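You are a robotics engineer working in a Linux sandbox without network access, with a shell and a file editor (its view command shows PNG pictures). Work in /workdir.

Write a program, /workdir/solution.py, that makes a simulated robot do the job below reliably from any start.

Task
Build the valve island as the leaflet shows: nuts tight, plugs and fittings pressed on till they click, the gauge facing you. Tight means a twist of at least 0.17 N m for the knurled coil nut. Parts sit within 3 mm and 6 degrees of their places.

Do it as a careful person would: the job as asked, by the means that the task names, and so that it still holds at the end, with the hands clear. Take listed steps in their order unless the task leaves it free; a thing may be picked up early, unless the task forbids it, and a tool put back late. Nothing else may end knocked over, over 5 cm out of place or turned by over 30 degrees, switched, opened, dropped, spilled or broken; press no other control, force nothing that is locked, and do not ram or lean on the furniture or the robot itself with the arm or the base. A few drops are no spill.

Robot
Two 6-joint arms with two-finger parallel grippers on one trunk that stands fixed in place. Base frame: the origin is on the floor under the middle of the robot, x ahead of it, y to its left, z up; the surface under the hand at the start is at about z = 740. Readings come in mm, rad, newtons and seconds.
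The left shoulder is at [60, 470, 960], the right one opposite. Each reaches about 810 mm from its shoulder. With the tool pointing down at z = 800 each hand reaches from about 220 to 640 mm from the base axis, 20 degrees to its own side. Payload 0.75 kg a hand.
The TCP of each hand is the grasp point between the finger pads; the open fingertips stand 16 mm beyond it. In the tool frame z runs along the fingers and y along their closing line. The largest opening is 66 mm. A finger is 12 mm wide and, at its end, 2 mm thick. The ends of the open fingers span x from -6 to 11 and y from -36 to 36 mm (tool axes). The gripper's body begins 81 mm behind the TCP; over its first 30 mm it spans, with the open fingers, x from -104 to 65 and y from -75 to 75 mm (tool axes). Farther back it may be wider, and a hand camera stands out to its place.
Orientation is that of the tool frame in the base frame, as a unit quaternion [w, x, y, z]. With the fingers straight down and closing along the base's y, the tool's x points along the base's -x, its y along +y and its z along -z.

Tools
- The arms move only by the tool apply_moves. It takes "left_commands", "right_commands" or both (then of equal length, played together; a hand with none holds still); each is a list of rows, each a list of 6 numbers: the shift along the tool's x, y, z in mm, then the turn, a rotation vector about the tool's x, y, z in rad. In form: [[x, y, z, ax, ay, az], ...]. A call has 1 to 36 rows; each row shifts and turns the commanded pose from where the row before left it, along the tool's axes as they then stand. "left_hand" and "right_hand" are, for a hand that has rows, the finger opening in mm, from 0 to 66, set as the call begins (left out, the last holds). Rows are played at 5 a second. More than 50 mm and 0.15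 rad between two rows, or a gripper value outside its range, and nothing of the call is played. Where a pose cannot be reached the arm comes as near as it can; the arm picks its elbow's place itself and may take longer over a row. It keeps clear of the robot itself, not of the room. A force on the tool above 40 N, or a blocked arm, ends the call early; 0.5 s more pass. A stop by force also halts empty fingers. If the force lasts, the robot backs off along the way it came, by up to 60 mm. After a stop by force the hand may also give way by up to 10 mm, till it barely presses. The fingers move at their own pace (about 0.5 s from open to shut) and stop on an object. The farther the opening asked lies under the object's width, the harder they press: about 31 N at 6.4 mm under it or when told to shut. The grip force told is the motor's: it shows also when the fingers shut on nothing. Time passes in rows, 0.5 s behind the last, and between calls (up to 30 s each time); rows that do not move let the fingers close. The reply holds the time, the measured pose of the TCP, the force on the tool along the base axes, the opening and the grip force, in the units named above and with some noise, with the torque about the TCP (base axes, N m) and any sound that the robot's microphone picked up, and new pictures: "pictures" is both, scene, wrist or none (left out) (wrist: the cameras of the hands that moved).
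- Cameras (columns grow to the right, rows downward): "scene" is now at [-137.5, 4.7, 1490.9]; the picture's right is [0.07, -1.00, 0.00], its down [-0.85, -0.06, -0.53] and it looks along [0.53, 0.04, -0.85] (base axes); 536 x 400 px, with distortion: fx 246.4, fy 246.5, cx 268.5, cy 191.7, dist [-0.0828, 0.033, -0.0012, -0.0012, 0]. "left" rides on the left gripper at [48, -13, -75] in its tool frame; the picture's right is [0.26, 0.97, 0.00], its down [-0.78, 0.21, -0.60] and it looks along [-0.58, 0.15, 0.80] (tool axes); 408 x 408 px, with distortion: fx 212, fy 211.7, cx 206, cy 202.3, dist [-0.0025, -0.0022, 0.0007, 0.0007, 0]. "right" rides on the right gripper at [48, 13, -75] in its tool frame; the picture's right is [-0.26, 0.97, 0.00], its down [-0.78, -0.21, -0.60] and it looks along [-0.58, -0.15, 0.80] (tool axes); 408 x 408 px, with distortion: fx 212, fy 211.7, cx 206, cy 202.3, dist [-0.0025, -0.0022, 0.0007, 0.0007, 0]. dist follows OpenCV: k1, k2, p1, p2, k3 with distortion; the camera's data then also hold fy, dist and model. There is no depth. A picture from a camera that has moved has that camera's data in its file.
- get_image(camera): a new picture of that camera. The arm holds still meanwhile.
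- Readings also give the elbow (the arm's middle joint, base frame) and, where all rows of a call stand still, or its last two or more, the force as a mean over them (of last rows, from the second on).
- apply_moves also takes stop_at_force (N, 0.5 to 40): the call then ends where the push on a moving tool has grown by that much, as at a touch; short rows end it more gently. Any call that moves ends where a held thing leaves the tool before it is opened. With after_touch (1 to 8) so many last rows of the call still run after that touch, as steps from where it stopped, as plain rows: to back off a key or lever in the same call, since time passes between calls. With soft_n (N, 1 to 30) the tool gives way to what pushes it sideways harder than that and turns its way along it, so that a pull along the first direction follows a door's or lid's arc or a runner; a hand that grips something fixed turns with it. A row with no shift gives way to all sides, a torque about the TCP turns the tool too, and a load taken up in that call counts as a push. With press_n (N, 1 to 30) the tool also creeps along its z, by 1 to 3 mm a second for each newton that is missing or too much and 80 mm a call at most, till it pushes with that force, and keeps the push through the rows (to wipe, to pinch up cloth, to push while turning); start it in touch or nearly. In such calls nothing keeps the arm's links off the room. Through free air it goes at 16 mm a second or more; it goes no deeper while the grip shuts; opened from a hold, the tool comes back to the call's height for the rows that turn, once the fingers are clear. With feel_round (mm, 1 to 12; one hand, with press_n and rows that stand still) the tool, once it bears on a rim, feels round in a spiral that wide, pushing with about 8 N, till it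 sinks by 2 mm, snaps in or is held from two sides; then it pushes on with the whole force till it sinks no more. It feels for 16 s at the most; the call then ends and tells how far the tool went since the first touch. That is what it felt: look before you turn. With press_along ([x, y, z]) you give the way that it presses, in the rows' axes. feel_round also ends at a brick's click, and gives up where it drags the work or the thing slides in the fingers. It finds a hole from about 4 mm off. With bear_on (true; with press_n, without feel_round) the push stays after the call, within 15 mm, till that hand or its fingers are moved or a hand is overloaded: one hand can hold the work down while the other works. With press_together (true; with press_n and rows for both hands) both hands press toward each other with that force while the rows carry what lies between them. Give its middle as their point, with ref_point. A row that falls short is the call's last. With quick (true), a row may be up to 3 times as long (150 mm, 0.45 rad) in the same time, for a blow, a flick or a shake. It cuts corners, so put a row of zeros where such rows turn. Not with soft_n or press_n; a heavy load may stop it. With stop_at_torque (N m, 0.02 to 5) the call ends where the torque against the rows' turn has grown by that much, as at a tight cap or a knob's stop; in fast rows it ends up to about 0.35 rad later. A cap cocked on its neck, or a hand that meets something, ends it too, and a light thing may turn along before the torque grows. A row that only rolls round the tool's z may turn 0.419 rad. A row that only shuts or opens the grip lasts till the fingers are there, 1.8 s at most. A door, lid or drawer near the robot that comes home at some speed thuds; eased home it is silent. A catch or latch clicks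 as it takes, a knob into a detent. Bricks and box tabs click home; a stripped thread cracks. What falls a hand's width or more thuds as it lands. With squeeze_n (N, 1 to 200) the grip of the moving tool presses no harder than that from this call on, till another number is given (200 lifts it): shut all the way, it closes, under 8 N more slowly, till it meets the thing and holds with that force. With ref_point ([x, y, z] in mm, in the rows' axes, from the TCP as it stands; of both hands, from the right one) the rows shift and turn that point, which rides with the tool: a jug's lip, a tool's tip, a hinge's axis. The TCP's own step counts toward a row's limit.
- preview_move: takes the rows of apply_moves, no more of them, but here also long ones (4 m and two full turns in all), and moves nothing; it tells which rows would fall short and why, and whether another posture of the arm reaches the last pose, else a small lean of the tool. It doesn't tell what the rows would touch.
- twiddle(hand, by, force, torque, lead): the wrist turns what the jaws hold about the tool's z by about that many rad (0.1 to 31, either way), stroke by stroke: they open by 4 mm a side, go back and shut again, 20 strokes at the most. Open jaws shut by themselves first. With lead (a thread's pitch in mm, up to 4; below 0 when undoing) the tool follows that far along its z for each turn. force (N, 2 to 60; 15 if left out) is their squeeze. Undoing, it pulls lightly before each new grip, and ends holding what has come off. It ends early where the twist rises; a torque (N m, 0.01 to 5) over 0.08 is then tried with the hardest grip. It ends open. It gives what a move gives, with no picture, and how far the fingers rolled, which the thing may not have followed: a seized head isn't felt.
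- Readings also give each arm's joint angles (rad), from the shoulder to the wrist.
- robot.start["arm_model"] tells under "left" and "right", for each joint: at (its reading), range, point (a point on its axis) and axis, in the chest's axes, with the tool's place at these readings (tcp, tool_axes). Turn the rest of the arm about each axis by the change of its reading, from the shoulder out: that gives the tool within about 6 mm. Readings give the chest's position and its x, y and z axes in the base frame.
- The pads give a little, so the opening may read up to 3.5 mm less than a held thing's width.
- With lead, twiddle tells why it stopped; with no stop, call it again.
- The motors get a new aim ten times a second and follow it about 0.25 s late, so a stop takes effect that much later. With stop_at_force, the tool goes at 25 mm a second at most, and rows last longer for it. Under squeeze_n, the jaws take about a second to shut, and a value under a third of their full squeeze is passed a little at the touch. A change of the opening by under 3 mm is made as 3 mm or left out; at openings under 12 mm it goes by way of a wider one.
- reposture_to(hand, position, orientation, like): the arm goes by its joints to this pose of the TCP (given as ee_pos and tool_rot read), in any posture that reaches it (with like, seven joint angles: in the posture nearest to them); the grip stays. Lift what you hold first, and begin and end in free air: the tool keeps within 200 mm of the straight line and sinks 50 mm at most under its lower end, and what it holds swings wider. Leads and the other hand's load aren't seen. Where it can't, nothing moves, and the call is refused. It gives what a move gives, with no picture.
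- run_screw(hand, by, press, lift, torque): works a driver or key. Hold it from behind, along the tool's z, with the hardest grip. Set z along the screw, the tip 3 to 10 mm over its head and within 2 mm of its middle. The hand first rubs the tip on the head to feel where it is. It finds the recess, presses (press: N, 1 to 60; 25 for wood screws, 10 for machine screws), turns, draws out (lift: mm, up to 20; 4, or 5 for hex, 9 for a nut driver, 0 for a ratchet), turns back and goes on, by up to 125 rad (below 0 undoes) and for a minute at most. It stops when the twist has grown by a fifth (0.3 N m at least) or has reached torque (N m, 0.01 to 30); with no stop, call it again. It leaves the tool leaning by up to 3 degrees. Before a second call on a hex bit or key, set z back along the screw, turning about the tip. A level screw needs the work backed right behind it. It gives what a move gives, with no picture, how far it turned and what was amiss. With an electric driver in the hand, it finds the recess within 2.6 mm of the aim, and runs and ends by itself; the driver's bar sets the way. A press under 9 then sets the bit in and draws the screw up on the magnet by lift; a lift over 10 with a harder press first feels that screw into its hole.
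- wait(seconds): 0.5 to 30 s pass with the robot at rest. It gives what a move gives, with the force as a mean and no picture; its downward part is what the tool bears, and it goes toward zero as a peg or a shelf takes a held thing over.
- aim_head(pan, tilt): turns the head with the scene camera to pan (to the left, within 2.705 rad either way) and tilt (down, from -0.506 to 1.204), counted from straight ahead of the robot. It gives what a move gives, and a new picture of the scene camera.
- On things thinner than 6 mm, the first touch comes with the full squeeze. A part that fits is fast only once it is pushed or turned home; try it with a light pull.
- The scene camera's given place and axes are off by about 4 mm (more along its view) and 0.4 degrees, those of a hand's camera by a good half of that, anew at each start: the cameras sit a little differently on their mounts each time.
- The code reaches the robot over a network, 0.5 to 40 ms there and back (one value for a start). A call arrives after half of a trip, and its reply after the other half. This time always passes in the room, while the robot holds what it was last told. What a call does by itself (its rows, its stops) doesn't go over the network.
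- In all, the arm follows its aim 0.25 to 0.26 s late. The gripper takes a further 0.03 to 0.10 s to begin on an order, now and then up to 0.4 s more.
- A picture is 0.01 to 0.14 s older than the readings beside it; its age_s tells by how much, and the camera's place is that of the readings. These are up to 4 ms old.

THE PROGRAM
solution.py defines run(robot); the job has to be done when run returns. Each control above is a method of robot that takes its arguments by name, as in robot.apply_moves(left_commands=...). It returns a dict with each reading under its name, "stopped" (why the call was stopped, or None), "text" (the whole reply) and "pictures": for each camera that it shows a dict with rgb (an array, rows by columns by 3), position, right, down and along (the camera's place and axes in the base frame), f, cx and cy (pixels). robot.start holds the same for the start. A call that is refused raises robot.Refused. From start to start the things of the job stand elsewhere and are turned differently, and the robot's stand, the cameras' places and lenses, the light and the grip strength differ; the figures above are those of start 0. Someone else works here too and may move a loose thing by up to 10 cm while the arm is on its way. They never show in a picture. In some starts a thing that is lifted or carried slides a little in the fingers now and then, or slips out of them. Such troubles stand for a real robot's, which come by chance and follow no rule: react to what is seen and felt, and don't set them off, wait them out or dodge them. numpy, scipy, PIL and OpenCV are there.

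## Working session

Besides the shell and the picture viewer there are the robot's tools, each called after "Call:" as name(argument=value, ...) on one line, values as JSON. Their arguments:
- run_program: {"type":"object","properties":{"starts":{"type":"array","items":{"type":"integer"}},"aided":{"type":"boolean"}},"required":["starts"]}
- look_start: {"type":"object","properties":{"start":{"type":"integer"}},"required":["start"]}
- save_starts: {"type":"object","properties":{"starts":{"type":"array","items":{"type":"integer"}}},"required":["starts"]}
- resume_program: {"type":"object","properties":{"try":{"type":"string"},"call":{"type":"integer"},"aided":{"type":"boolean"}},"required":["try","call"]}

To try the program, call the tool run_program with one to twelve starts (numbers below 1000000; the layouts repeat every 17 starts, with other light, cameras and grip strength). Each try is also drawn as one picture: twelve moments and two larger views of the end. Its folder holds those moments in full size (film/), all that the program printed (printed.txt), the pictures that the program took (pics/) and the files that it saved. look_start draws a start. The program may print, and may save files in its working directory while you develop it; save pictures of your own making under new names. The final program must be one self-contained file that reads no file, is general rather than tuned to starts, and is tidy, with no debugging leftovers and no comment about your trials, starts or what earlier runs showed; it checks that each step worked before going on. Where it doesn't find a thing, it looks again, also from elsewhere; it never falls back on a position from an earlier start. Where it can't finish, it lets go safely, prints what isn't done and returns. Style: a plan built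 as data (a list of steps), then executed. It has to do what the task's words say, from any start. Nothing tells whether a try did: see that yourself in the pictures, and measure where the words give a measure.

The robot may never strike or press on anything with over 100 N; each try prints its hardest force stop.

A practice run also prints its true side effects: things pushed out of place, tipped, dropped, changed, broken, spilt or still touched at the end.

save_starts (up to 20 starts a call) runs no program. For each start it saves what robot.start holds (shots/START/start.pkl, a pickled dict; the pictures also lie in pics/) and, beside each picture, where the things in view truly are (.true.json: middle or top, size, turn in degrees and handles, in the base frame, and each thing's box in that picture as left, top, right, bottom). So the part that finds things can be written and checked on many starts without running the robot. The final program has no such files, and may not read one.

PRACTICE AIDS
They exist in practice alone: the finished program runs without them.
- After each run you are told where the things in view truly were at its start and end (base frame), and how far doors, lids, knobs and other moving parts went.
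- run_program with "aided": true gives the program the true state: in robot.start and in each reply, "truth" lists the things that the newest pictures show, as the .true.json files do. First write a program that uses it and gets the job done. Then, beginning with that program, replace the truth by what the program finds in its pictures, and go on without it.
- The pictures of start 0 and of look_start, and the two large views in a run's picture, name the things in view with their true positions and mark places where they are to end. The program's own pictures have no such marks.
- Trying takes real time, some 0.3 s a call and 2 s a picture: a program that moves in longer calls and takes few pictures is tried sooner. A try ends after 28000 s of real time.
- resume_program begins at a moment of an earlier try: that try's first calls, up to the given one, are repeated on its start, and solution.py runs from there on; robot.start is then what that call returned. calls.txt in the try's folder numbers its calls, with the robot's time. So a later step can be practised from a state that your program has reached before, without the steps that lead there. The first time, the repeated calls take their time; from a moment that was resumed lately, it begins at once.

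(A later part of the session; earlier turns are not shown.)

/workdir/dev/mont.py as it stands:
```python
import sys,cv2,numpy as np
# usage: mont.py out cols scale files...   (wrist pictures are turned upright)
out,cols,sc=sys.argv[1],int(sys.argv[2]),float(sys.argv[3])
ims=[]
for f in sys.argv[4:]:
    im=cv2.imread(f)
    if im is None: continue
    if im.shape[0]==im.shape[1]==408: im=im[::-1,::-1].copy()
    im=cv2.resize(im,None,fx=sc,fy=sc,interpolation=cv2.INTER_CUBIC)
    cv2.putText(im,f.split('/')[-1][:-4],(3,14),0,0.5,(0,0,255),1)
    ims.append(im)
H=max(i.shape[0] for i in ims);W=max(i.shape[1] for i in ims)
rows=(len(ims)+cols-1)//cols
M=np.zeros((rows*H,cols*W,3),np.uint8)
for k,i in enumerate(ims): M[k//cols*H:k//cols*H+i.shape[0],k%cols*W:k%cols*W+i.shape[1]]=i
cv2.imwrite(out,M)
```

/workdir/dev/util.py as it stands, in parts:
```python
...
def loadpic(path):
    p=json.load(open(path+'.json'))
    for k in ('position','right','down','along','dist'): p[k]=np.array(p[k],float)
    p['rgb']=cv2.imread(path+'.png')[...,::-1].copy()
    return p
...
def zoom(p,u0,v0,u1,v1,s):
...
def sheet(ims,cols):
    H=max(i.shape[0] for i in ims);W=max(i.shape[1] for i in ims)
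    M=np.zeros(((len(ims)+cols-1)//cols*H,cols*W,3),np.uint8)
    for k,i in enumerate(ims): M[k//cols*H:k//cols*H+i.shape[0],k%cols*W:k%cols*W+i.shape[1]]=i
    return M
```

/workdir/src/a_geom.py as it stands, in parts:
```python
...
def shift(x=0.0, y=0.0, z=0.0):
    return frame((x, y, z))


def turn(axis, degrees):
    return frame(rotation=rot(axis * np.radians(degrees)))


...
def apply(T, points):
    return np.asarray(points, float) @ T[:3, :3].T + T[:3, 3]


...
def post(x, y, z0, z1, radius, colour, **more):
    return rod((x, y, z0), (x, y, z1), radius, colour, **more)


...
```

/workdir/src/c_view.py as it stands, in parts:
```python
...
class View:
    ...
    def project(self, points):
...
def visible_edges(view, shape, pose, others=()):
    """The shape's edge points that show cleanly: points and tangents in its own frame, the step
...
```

View /workdir/tmp/m1.png

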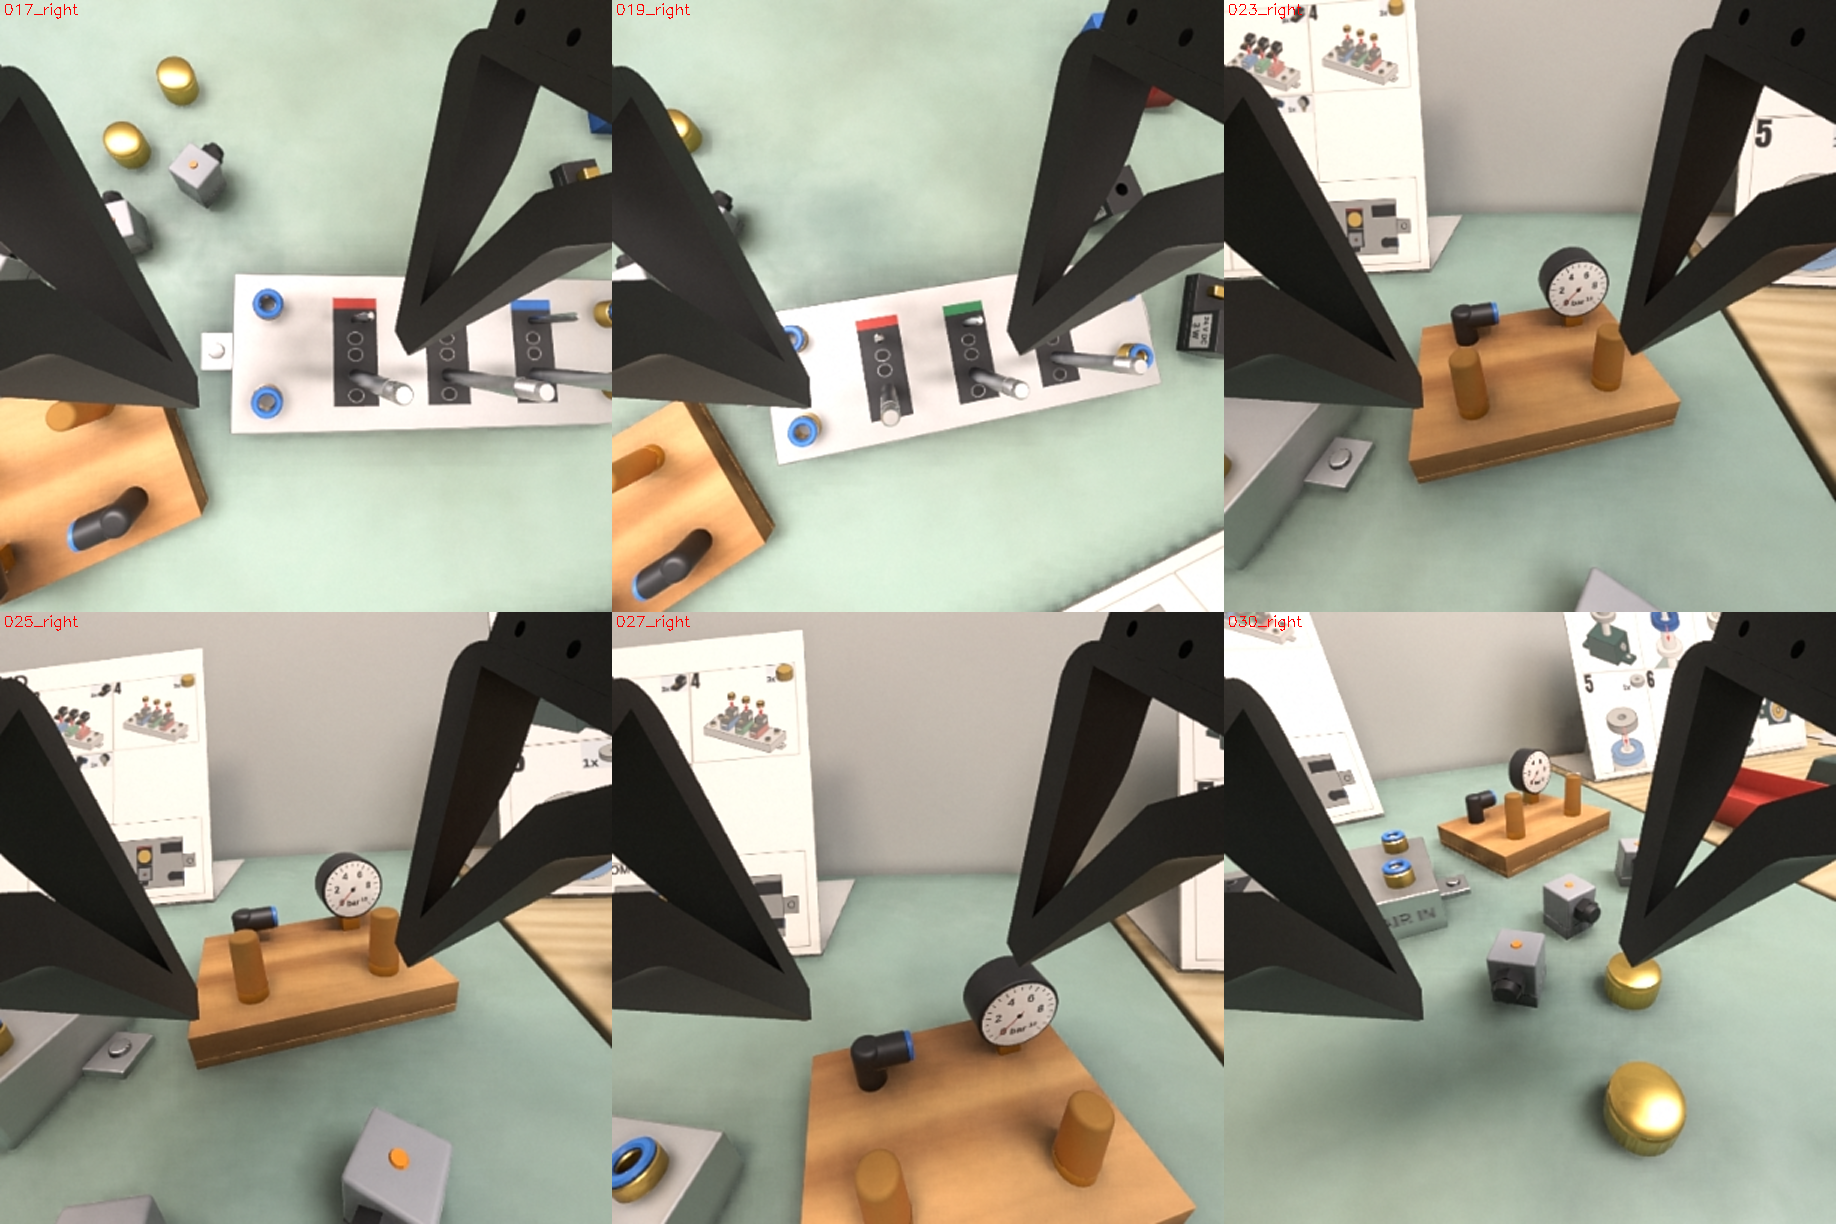

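View /workdir/tmp/m2.png

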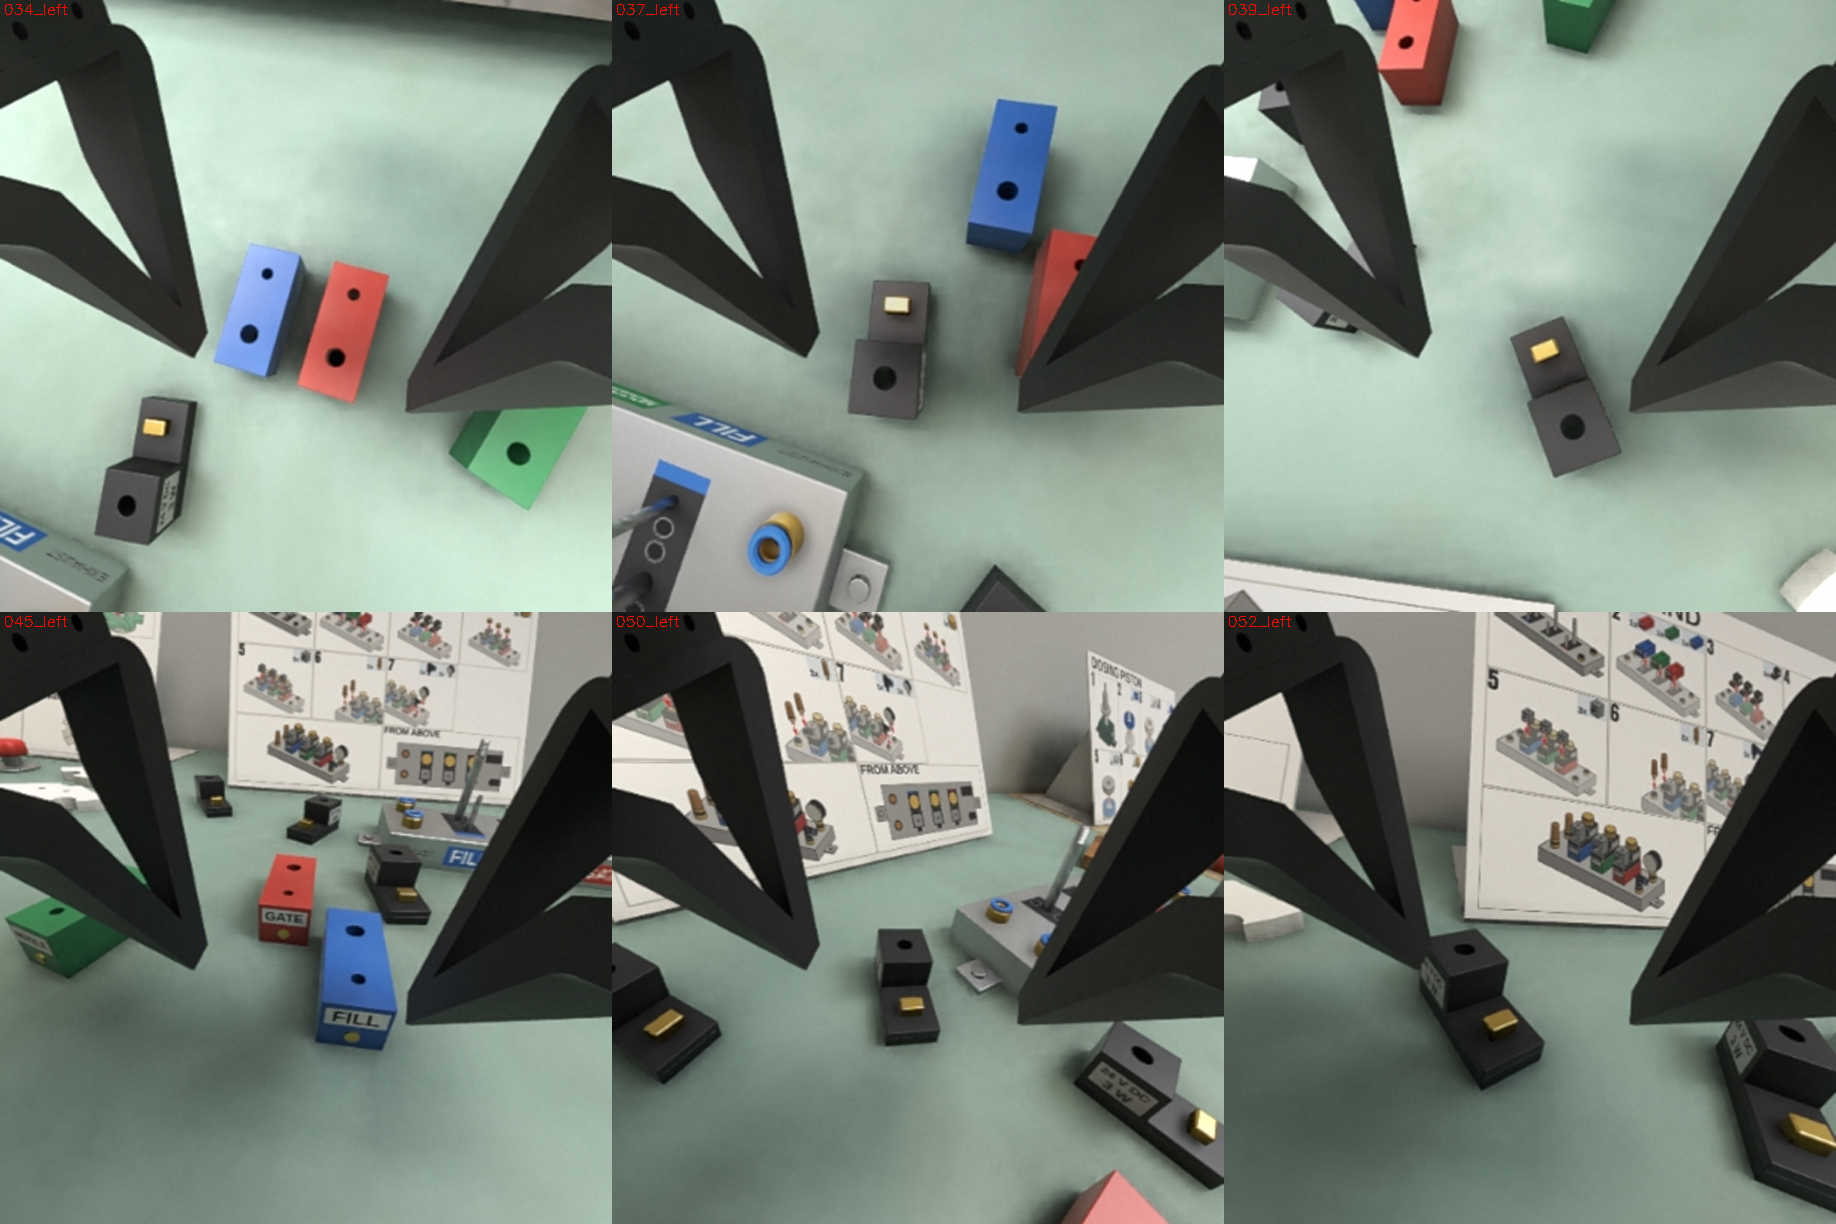

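```bash
cd /workdir && ls runs/004_start0/pics | grep png | tr '\n' ' '; ls tmp; P=runs/004_start0/pics; python dev/mont.py tmp/m1.png 4 1.1 $(ls $P/0*_left.png $P/0*_right.png | head -16)
```

```text
000_left.png 000_right.png 000_scene.png 003_left.png 004_left.png 006_left.png 007_left.png 008_left.png 009_left.png 010_left.png 012_left.png 013_left.png 014_left.png 018_right.png 019_right.png 020_right.png 022_right.png 023_right.png 024_right.png 025_right.png 026_right.png 028_right.png a.png
b.png
m1.png
m2.png
t.py
```

View /workdir/tmp/m1.png

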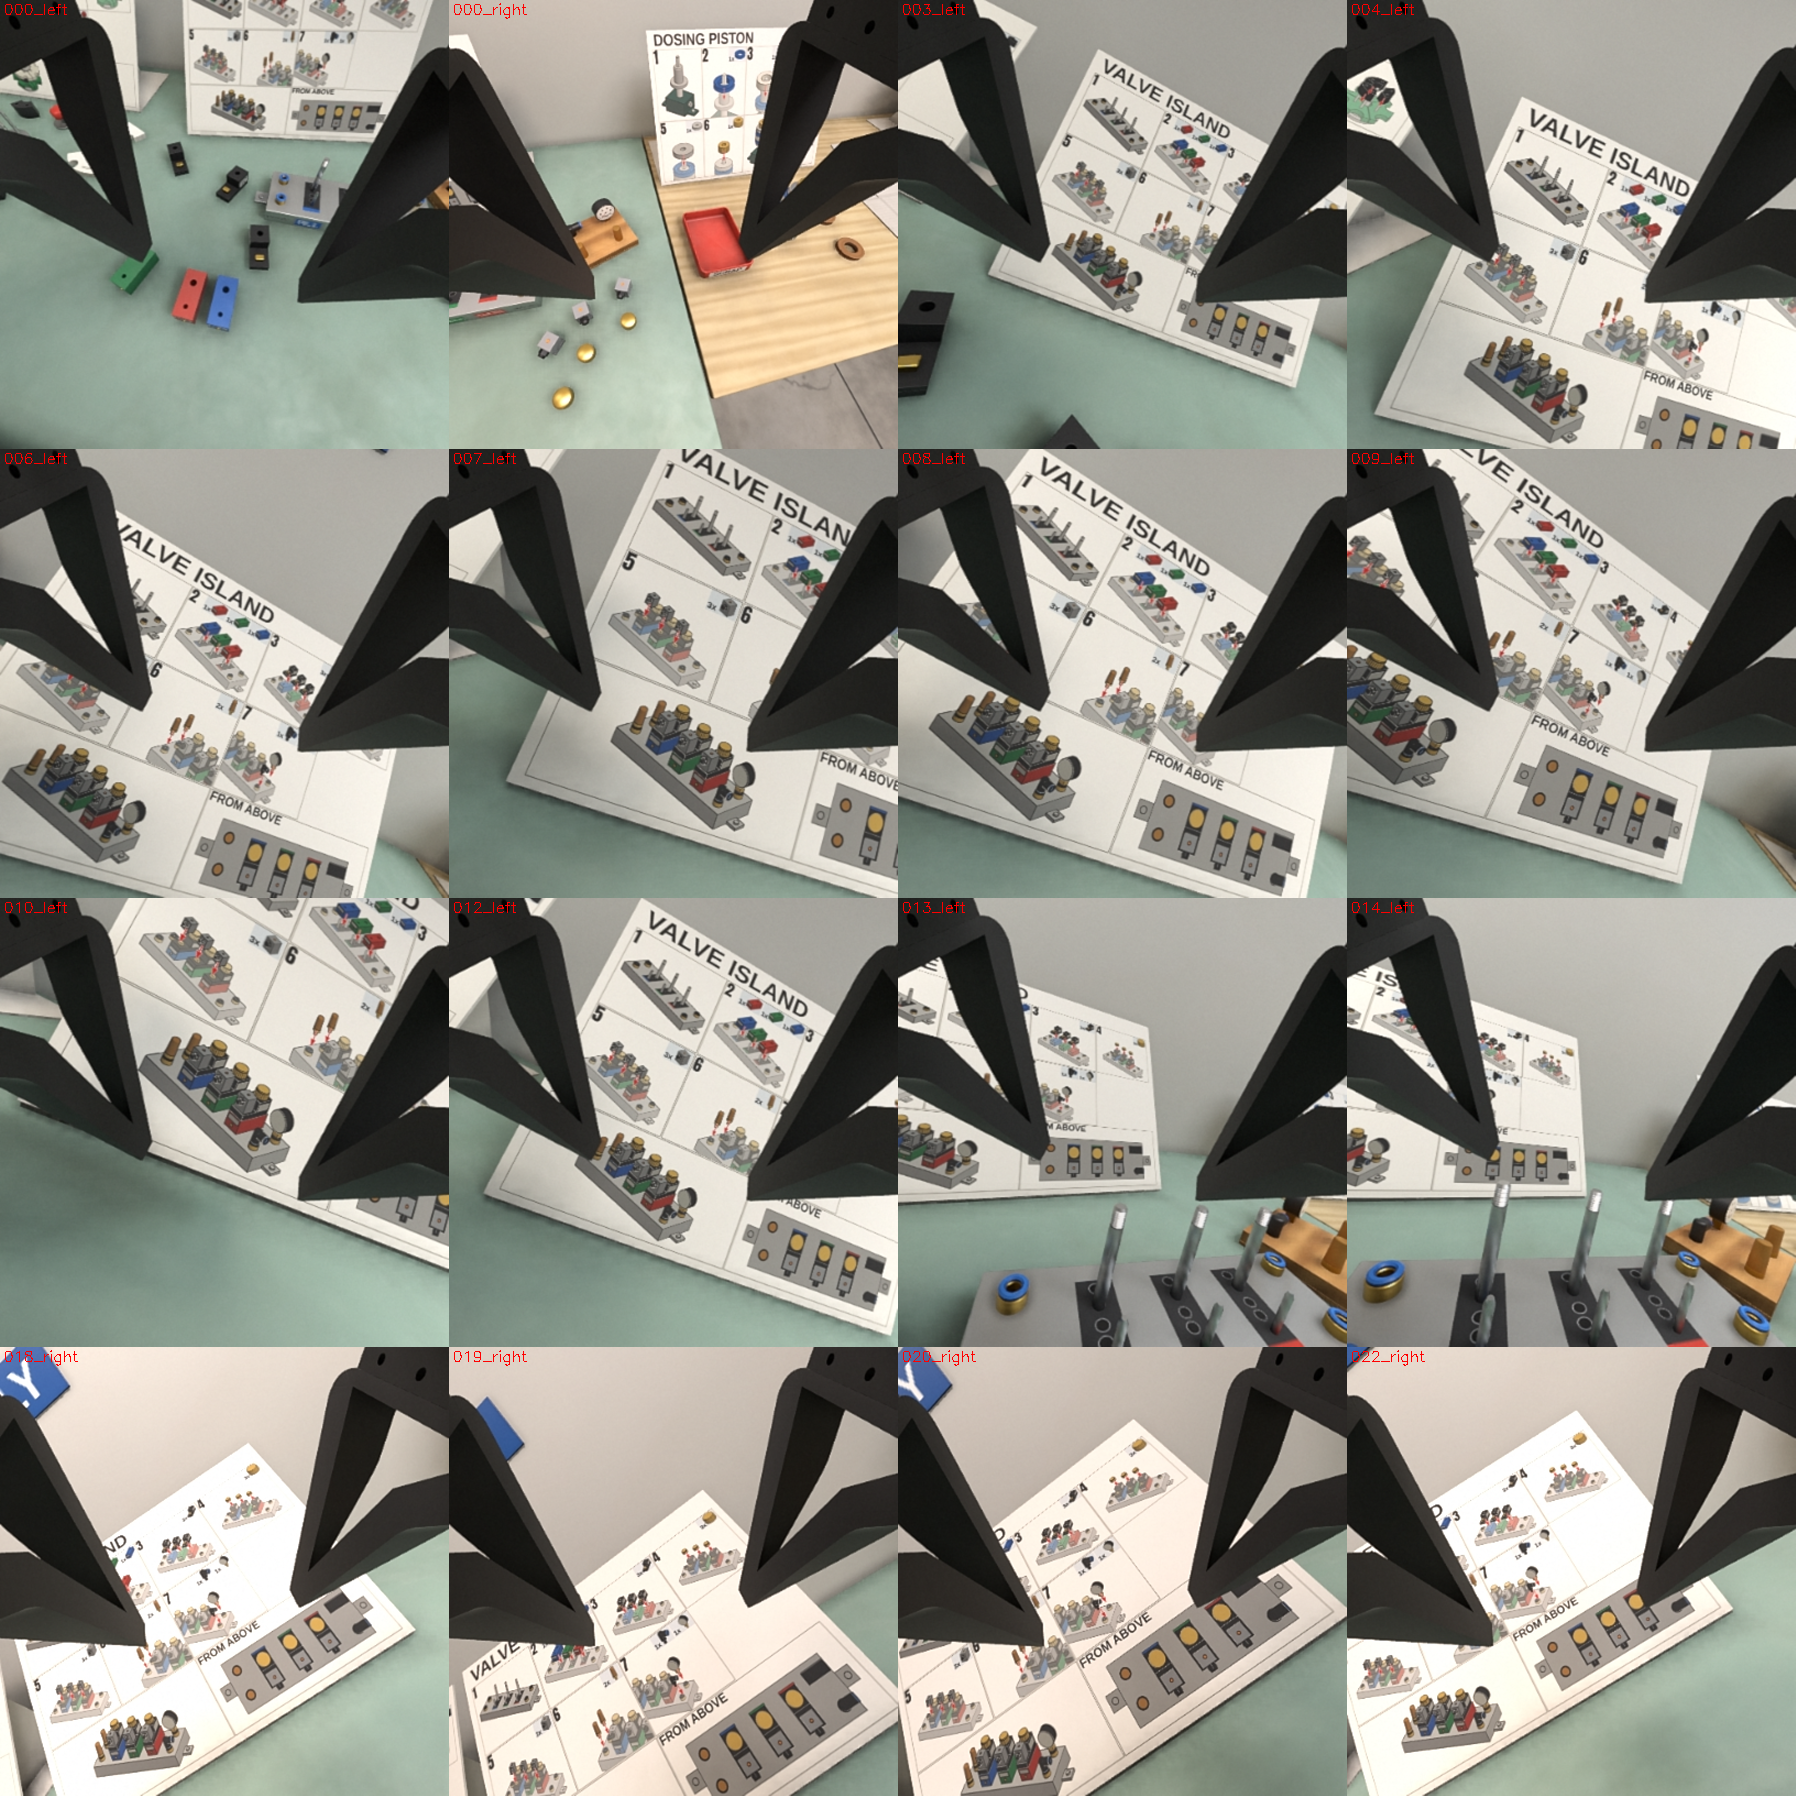

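```bash
cd /workdir && cat > dev/lib.py <<'EOF'
import sys,json,pickle,glob,time
sys.path.insert(0,'/workdir/dev')
for f in ('a_geom','c_view'):
    exec(open('/workdir/src/%s.py'%f).read())
np.set_printoptions(precision=2,suppress=True,linewidth=200)
from util import loadpic,sheet
def overlay(view,bodies,others=(),s=3,crop=None,flip=True,label=''):
    im=cv2.resize(view.rgb.astype('u1')[...,::-1],None,fx=s,fy=s,interpolation=cv2.INTER_CUBIC)
    allp=[]
    for k,(shape,pose) in enumerate(bodies):
        pts,tan,ex,_=visible_edges(view,shape,pose,list(others)+[b for j,b in enumerate(bodies) if j!=k])
        if not len(pts): continue
        px=view.project(apply(pose,pts)); allp.append(px)
        for (u,v),e in zip(px,ex):
            cv2.circle(im,(int(((u+.5)*s-.5)*16),int(((v+.5)*s-.5)*16)),12,(0,0,255) if np.abs(e).sum()>0 else (255,0,255),-1,cv2.LINE_AA,4)
    if crop is not None and allp:
        a=np.vstack(allp);lo=np.maximum(a.min(0)-crop,0)*s;hi=(a.max(0)+crop)*s
        im=im[int(lo[1]):int(hi[1]),int(lo[0]):int(hi[0])]
    if flip and view.rgb.shape[0]==view.rgb.shape[1]: im=im[::-1,::-1]
    im=im.copy()
    cv2.putText(im,label,(3,14),0,0.5,(255,0,0),1)
    return im
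EOF
cat > tmp/t.py <<'EOF'
import sys;sys.path.insert(0,'dev')
from util import *
P='runs/006_start0/pics/'
def z(n,u0,v0,u1,v1,s):
    p=loadpic(P+n); p['rgb']=p['rgb'][::-1,::-1]
    return zoom(p,u0,v0,u1,v1,s)
cv2.imwrite('tmp/a.png',sheet([z('030_right',160,160,320,280,5),z('027_right',140,215,310,335,5),z('052_left',115,200,275,320,5),z('025_right',140,150,300,270,5),z('045_left',160,150,320,300,4),z('030_right',80,130,240,250,5)],2))
EOF
python tmp/t.py
```

```text
(no output)
```

View /workdir/tmp/a.png

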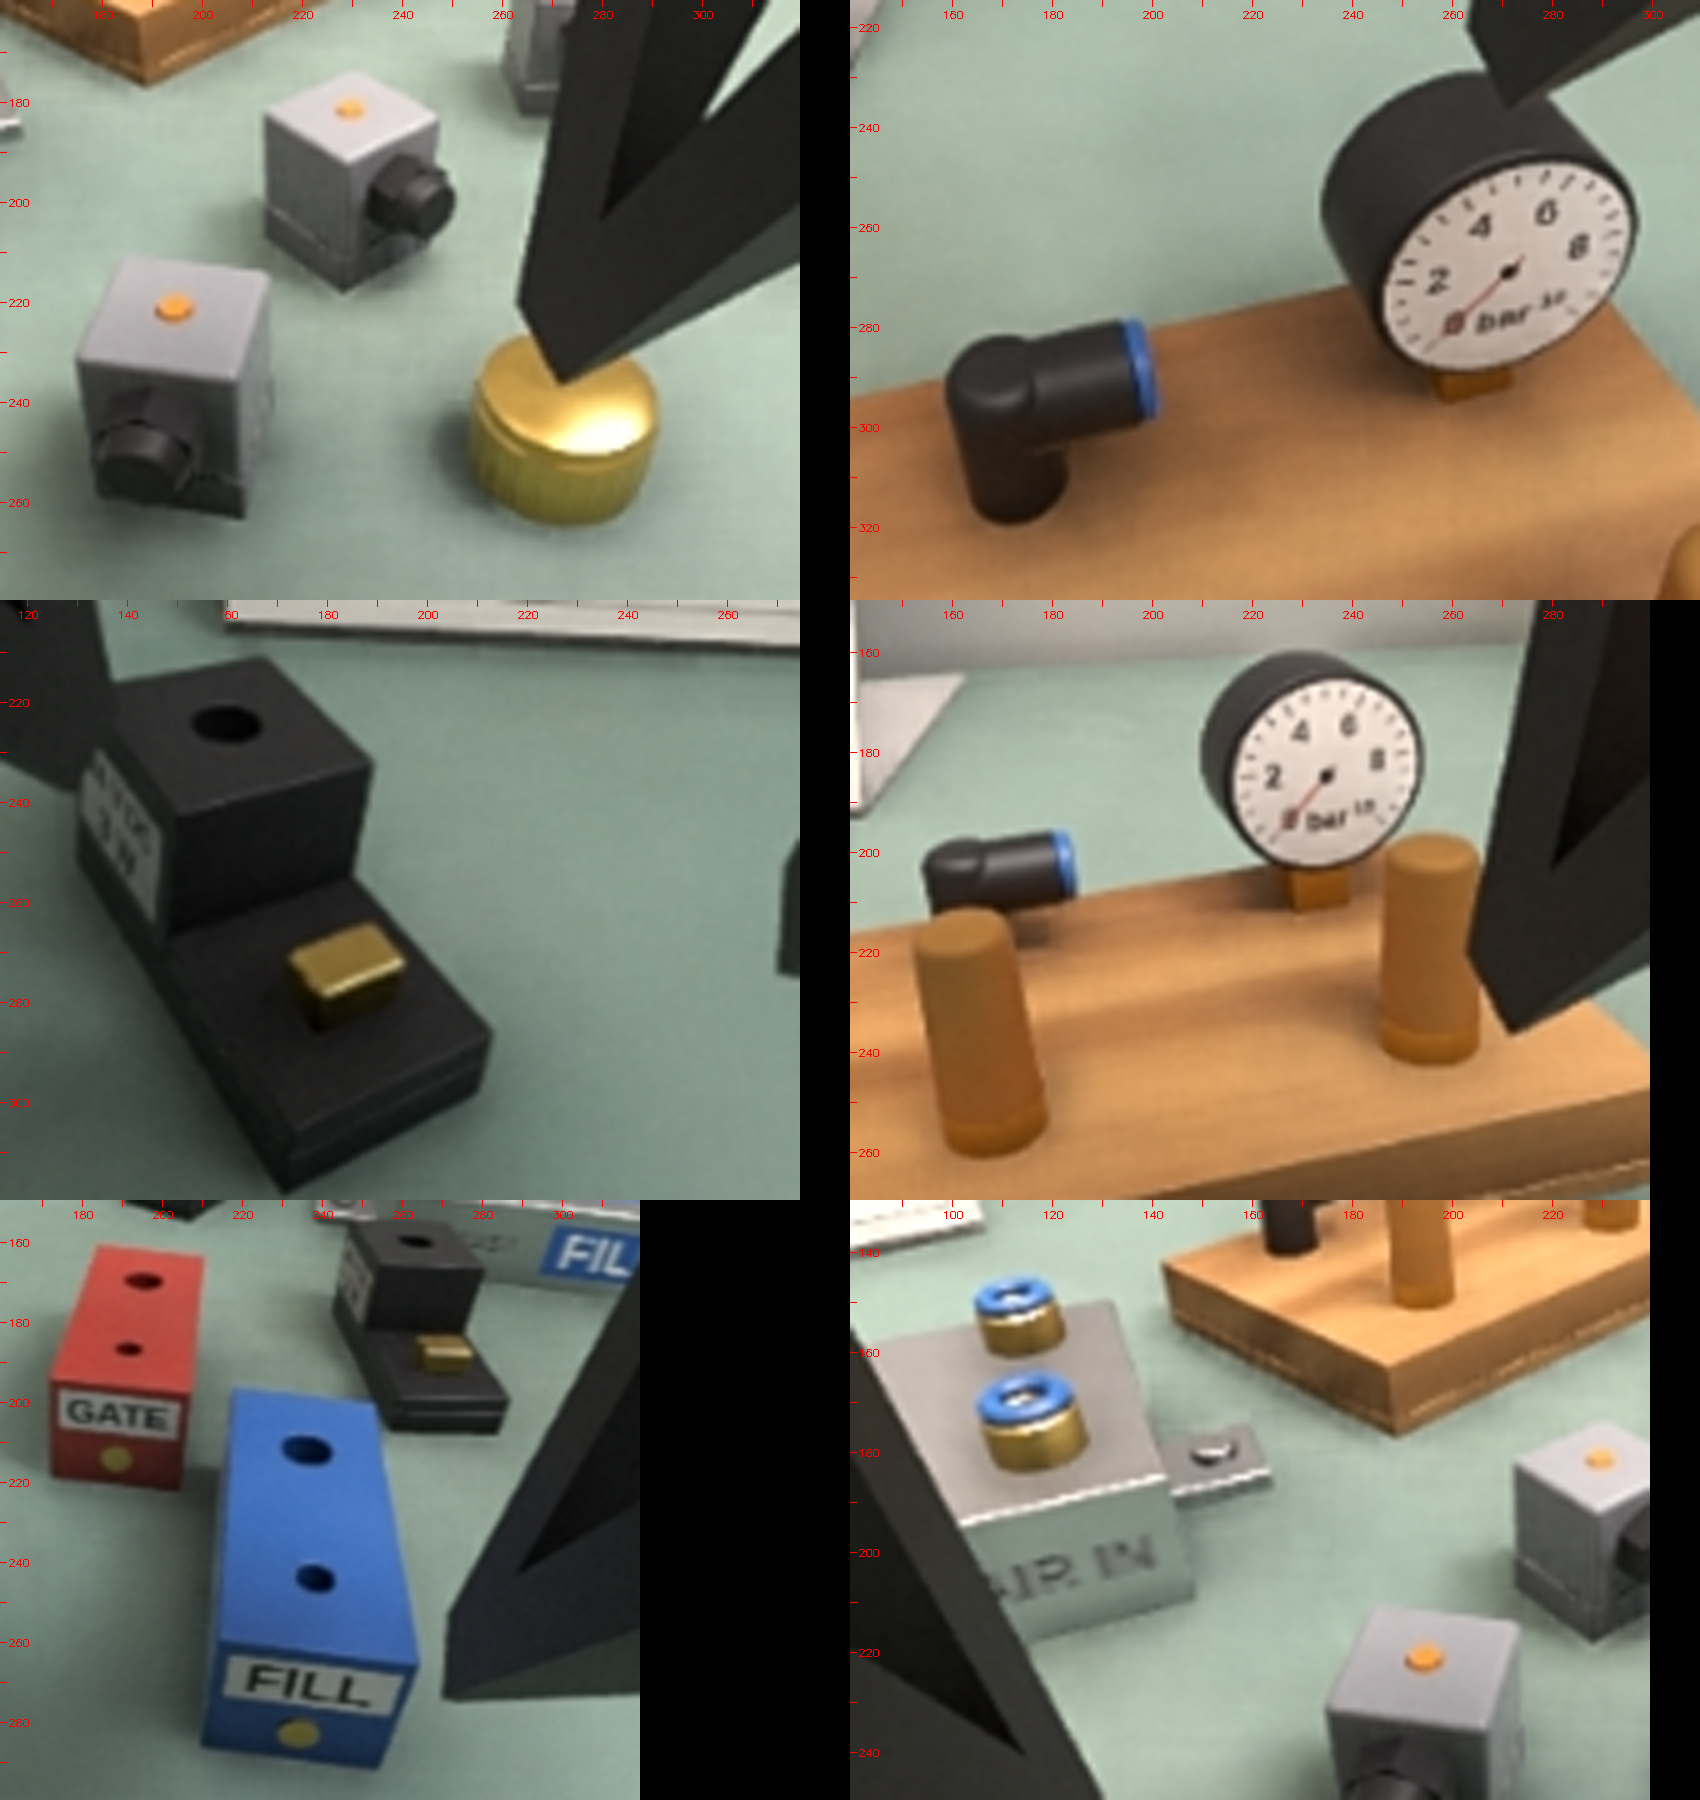

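```bash
cd /workdir && cat > dev/pmodels.py <<'EOF'
BLACK,DARK,HOLE=(35,35,35),(70,68,70),(5,5,5)
STEEL,ALU,BRASS,BRONZE=(150,150,150),(185,183,185),(190,160,60),(175,115,45)
WOOD,WHITE,GREY,ORANGE=(225,160,90),(215,210,205),(150,148,155),(250,160,50)
TINT={'blue':(55,110,205),'green':(50,150,85),'red':(210,65,55)}
RING=(60,135,225)
P0=dict(
 vl=32.,vw=14.,vh=26.,vhole=14.,vr=4.6,vpin=-16.,vpr=2.9,vlw=12.,vl0=13.,vl1=23.,vdz=6.,vdr=3.,
 cb=15.,cf=-15.,cw=14.,ch=30.,cl=-46.,clw=13.,clh=9.,cr=4.6,tx=-31.,tl=3.5,tw=6.,th=15.,
 nr=12.,nh=16.,nr2=11.5,
 pl=11.,pw=11.,ph=27.,pgz=15.,pgr=7.5,pgx=-16.,pgr2=5.5,pgx2=-21.,pdr=2.5,pdh=28.,
 ml=42.,mw=120.,mh=30.,pitch=54.,gx0=-27.,gx1=27.,gw=12.,sx0=-33.,px=13.,pr=4.,pz=68.,pr2=4.,pz2=58.,qx=-19.,qr=2.5,qz=22.,
 oy=102.,ox=22.,orr=8.,oz=8.,or2=7.5,oz2=10.,ohr=4.3,tabw=10.,tabl=18.,tabh=4.,tagw=20.,tag0=-22.,tag1=-6.,
 bl=43.,bw=62.,bh=18.,sr=7.3,sr0=8.,sz0=11.,sz1=16.,sz=46.,
 er=7.,ez=28.5,el=18.,el2=21.,etop=36.,er2=7.,er3=6.7,
 gr=20.,gz=42.,gt=10.,gdr=18.5,gn=6.,gn0=11.,
)
def valve(p,c):
    t=TINT[c];l,w,h=p['vl'],p['vw'],p['vh']
    return [box(-l,l,-w,w,0,h,t),post(p['vhole'],0,h-.1,h+.05,p['vr'],HOLE),post(p['vpin'],0,h-.1,h+.05,p['vpr'],HOLE),
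            box(-l-.1,-l+.1,-p['vlw'],p['vlw'],p['vl0'],p['vl1'],WHITE),rod((-l+.1,0,p['vdz']),(-l-.2,0,p['vdz']),p['vdr'],(190,180,70))]
def coil(p):
    return [box(p['cf'],p['cb'],-p['cw'],p['cw'],0,p['ch'],(55,54,56)),box(p['cl'],p['cf'],-p['clw'],p['clw'],0,p['clh'],(55,54,56)),
            post(0,0,p['ch']-.1,p['ch']+.05,p['cr'],HOLE),box(p['tx']-p['tl'],p['tx']+p['tl'],-p['tw'],p['tw'],p['clh'],p['th'],BRASS)]
def nut(p): return [post(0,0,0,p['nh'],p['nr'],BRASS,end_radius=p['nr2'])]
def plug(p):
    return [box(-p['pl'],p['pl'],-p['pw'],p['pw'],0,p['ph'],GREY),rod((-p['pl'],0,p['pgz']),(p['pgx'],0,p['pgz']),p['pgr'],BLACK),
            rod((p['pgx'],0,p['pgz']),(p['pgx2'],0,p['pgz']),p['pgr2'],BLACK),post(0,0,p['ph'],p['pdh'],p['pdr'],ORANGE,rims=(1,))]
def manifold(p):
    l,w=p['ml'],p['mw']
    s=[box(-l,l,-w,w,-p['mh'],0,ALU,2.5)]
    for k,c in enumerate(TINT):
        y=p['pitch']*(1-k)
        s+=[box(p['gx0'],p['gx1'],y-p['gw'],y+p['gw'],-.1,.1,DARK),box(p['sx0'],p['gx0'],y-p['gw'],y+p['gw'],-.1,.1,TINT[c]),
            post(p['px'],y,0,p['pz'],p['pr'],STEEL,rims=(1,)),post(p['qx'],y,0,p['qz'],p['qr'],STEEL,rims=(1,)),
            box(-l-.1,-l+.1,y-p['tagw'],y+p['tagw'],p['tag0'],p['tag1'],TINT[c])]
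    for sy in (1,-1):
        s.append(box(-p['tabw'],p['tabw'],*sorted((sy*w,sy*(w+p['tabl']))),-p['mh'],-p['mh']+p['tabh'],ALU))
        for sx in (1,-1):
            x,y=sx*p['ox'],sy*p['oy']
            s+=[post(x,y,0,p['oz'],p['orr'],BRASS),post(x,y,p['oz'],p['oz2'],p['or2'],RING,rims=(1,)),post(x,y,p['oz2']-.1,p['oz2']+.05,p['ohr'],(70,60,40))]
    return s
def block(p): return [box(-p['bl'],p['bl'],-p['bw'],p['bw'],0,p['bh'],WOOD,2.5)]
def silencer(p): return [post(0,0,p['sz0'],p['sz'],p['sr0'],BRONZE,end_radius=p['sr'])]
def elbow(p):
    return [post(0,0,p['sz0'],p['etop'],p['er'],BLACK,rims=(0,)),rod((0,0,p['ez']),(0,-p['el'],p['ez']),p['er2'],BLACK,rims=(1,)),rod((0,-p['el'],p['ez']),(0,-p['el2'],p['ez']),p['er3'],RING,rims=(1,))]
def gauge(p):
    return [rod((p['gt'],0,p['gz']),(-p['gt'],0,p['gz']),p['gr'],BLACK),rod((-p['gt']+.1,0,p['gz']),(-p['gt']-.1,0,p['gz']),p['gdr'],WHITE),
            box(-p['gn'],p['gn'],-p['gn'],p['gn'],p['gn0'],p['gz']-p['gr']+2,BRONZE)]
def shapes(p):
    d={c+' valve':valve(p,c) for c in TINT}
    d.update({'solenoid coil':coil(p),'knurled coil nut':nut(p),'coil plug':plug(p),'manifold':manifold(p),'fittings block':block(p),'bronze silencer':silencer(p),'stem elbow':elbow(p),'pressure gauge':gauge(p)})
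    return d
# offset of the box middle from the model's origin
MID={'solenoid coil':(-15.5,0),'coil plug':(-5,0),'stem elbow':(0,-6.75)}
def truth_pose(t):
    T=shift(t['centre'][0],t['centre'][1],t['foot_top_z'][0])@turn(Z,t['yaw']+90)
    m=MID.get(t['name'],(0,0))
    return T@shift(-m[0],-m[1])
EOF
python - <<'EOF'
import json,glob
seen={}
for f in glob.glob('/workdir/shots/0/pics/*.true.json'):
    for t in json.load(open(f))['things']:
        seen[(t['name'],tuple(t['centre']))]=t
for k,t in sorted(seen.items()): print(t['name'],t['centre'],t['size'],t['yaw'],t['foot_top_z'])
for s in range(17):
  for f in glob.glob('/workdir/shots/%d/pics/*.true.json'%s):
    T=json.load(open(f))['things']
    if any(t['name']=='fittings block' for t in T):
        print(s,[(t['name'],t['centre'],t['size'],t['yaw']) for t in T if t['name'] in('fittings block','stem elbow','pressure gauge','bronze silencer')]);break
EOF
sed -n 1,12p runs/006_start0/printed.txt
```

```text
blue valve [379.0, 102.0, 753.0] [28.0, 64.0, 26.0] -88.0 [740.0, 766.0]
bronze silencer [605.0, -250.0, 770.0] [16.0, 16.0, 46.0] -68.0 [747.0, 793.0]
bronze silencer [631.0, -315.0, 770.0] [16.0, 16.0, 46.0] -68.0 [747.0, 793.0]
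coil plug [464.0, -199.0, 754.0] [22.0, 32.0, 28.0] -125.0 [740.0, 768.0]
coil plug [499.0, -247.0, 754.0] [22.0, 32.0, 28.0] -75.0 [740.0, 768.0]
coil plug [527.0, -311.0, 754.0] [22.0, 32.0, 28.0] -113.0 [740.0, 768.0]
green valve [394.0, 237.0, 753.0] [28.0, 64.0, 26.0] -106.0 [740.0, 766.0]
knurled coil nut [397.0, -220.0, 748.0] [24.0, 23.0, 16.0] 121.0 [740.0, 756.0]
knurled coil nut [445.0, -249.0, 748.0] [24.0, 23.0, 16.0] 88.0 [740.0, 756.0]
knurled coil nut [477.0, -314.0, 748.0] [24.0, 23.0, 16.0] 72.0 [740.0, 756.0]
pressure gauge [683.0, -294.0, 778.0] [40.0, 20.0, 62.0] -68.0 [747.0, 809.0]
red valve [377.0, 147.0, 753.0] [28.0, 64.0, 26.0] -90.0 [740.0, 766.0]
solenoid coil [471.0, 71.0, 755.0] [28.0, 61.0, 30.0] -78.0 [740.0, 770.0]
solenoid coil [585.0, 139.0, 755.0] [28.0, 61.0, 30.0] -113.0 [740.0, 770.0]
solenoid coil [624.0, 258.0, 755.0] [28.0, 61.0, 30.0] -58.0 [740.0, 770.0]
stem elbow [660.0, -235.0, 765.0] [28.0, 15.0, 36.0] -68.0 [747.0, 783.0]
1 left [ 400.  300. 1000.] None
2 right [ 400. -200.  950.] None
3 right [380. -50. 860.] None
4 right [380. -50. 860.] None
5 right [380. -50. 860.] None
6 right [380. -50. 860.] None
7 right [ 460. -215.  810.] None
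8 right [ 450. -235.  805.] None
9 right [ 500. -260.  812.] None
10 right [ 600. -280.  860.] None
11 right [ 650. -265.  850.] None
12 right [ 630. -270.  845.] None
```

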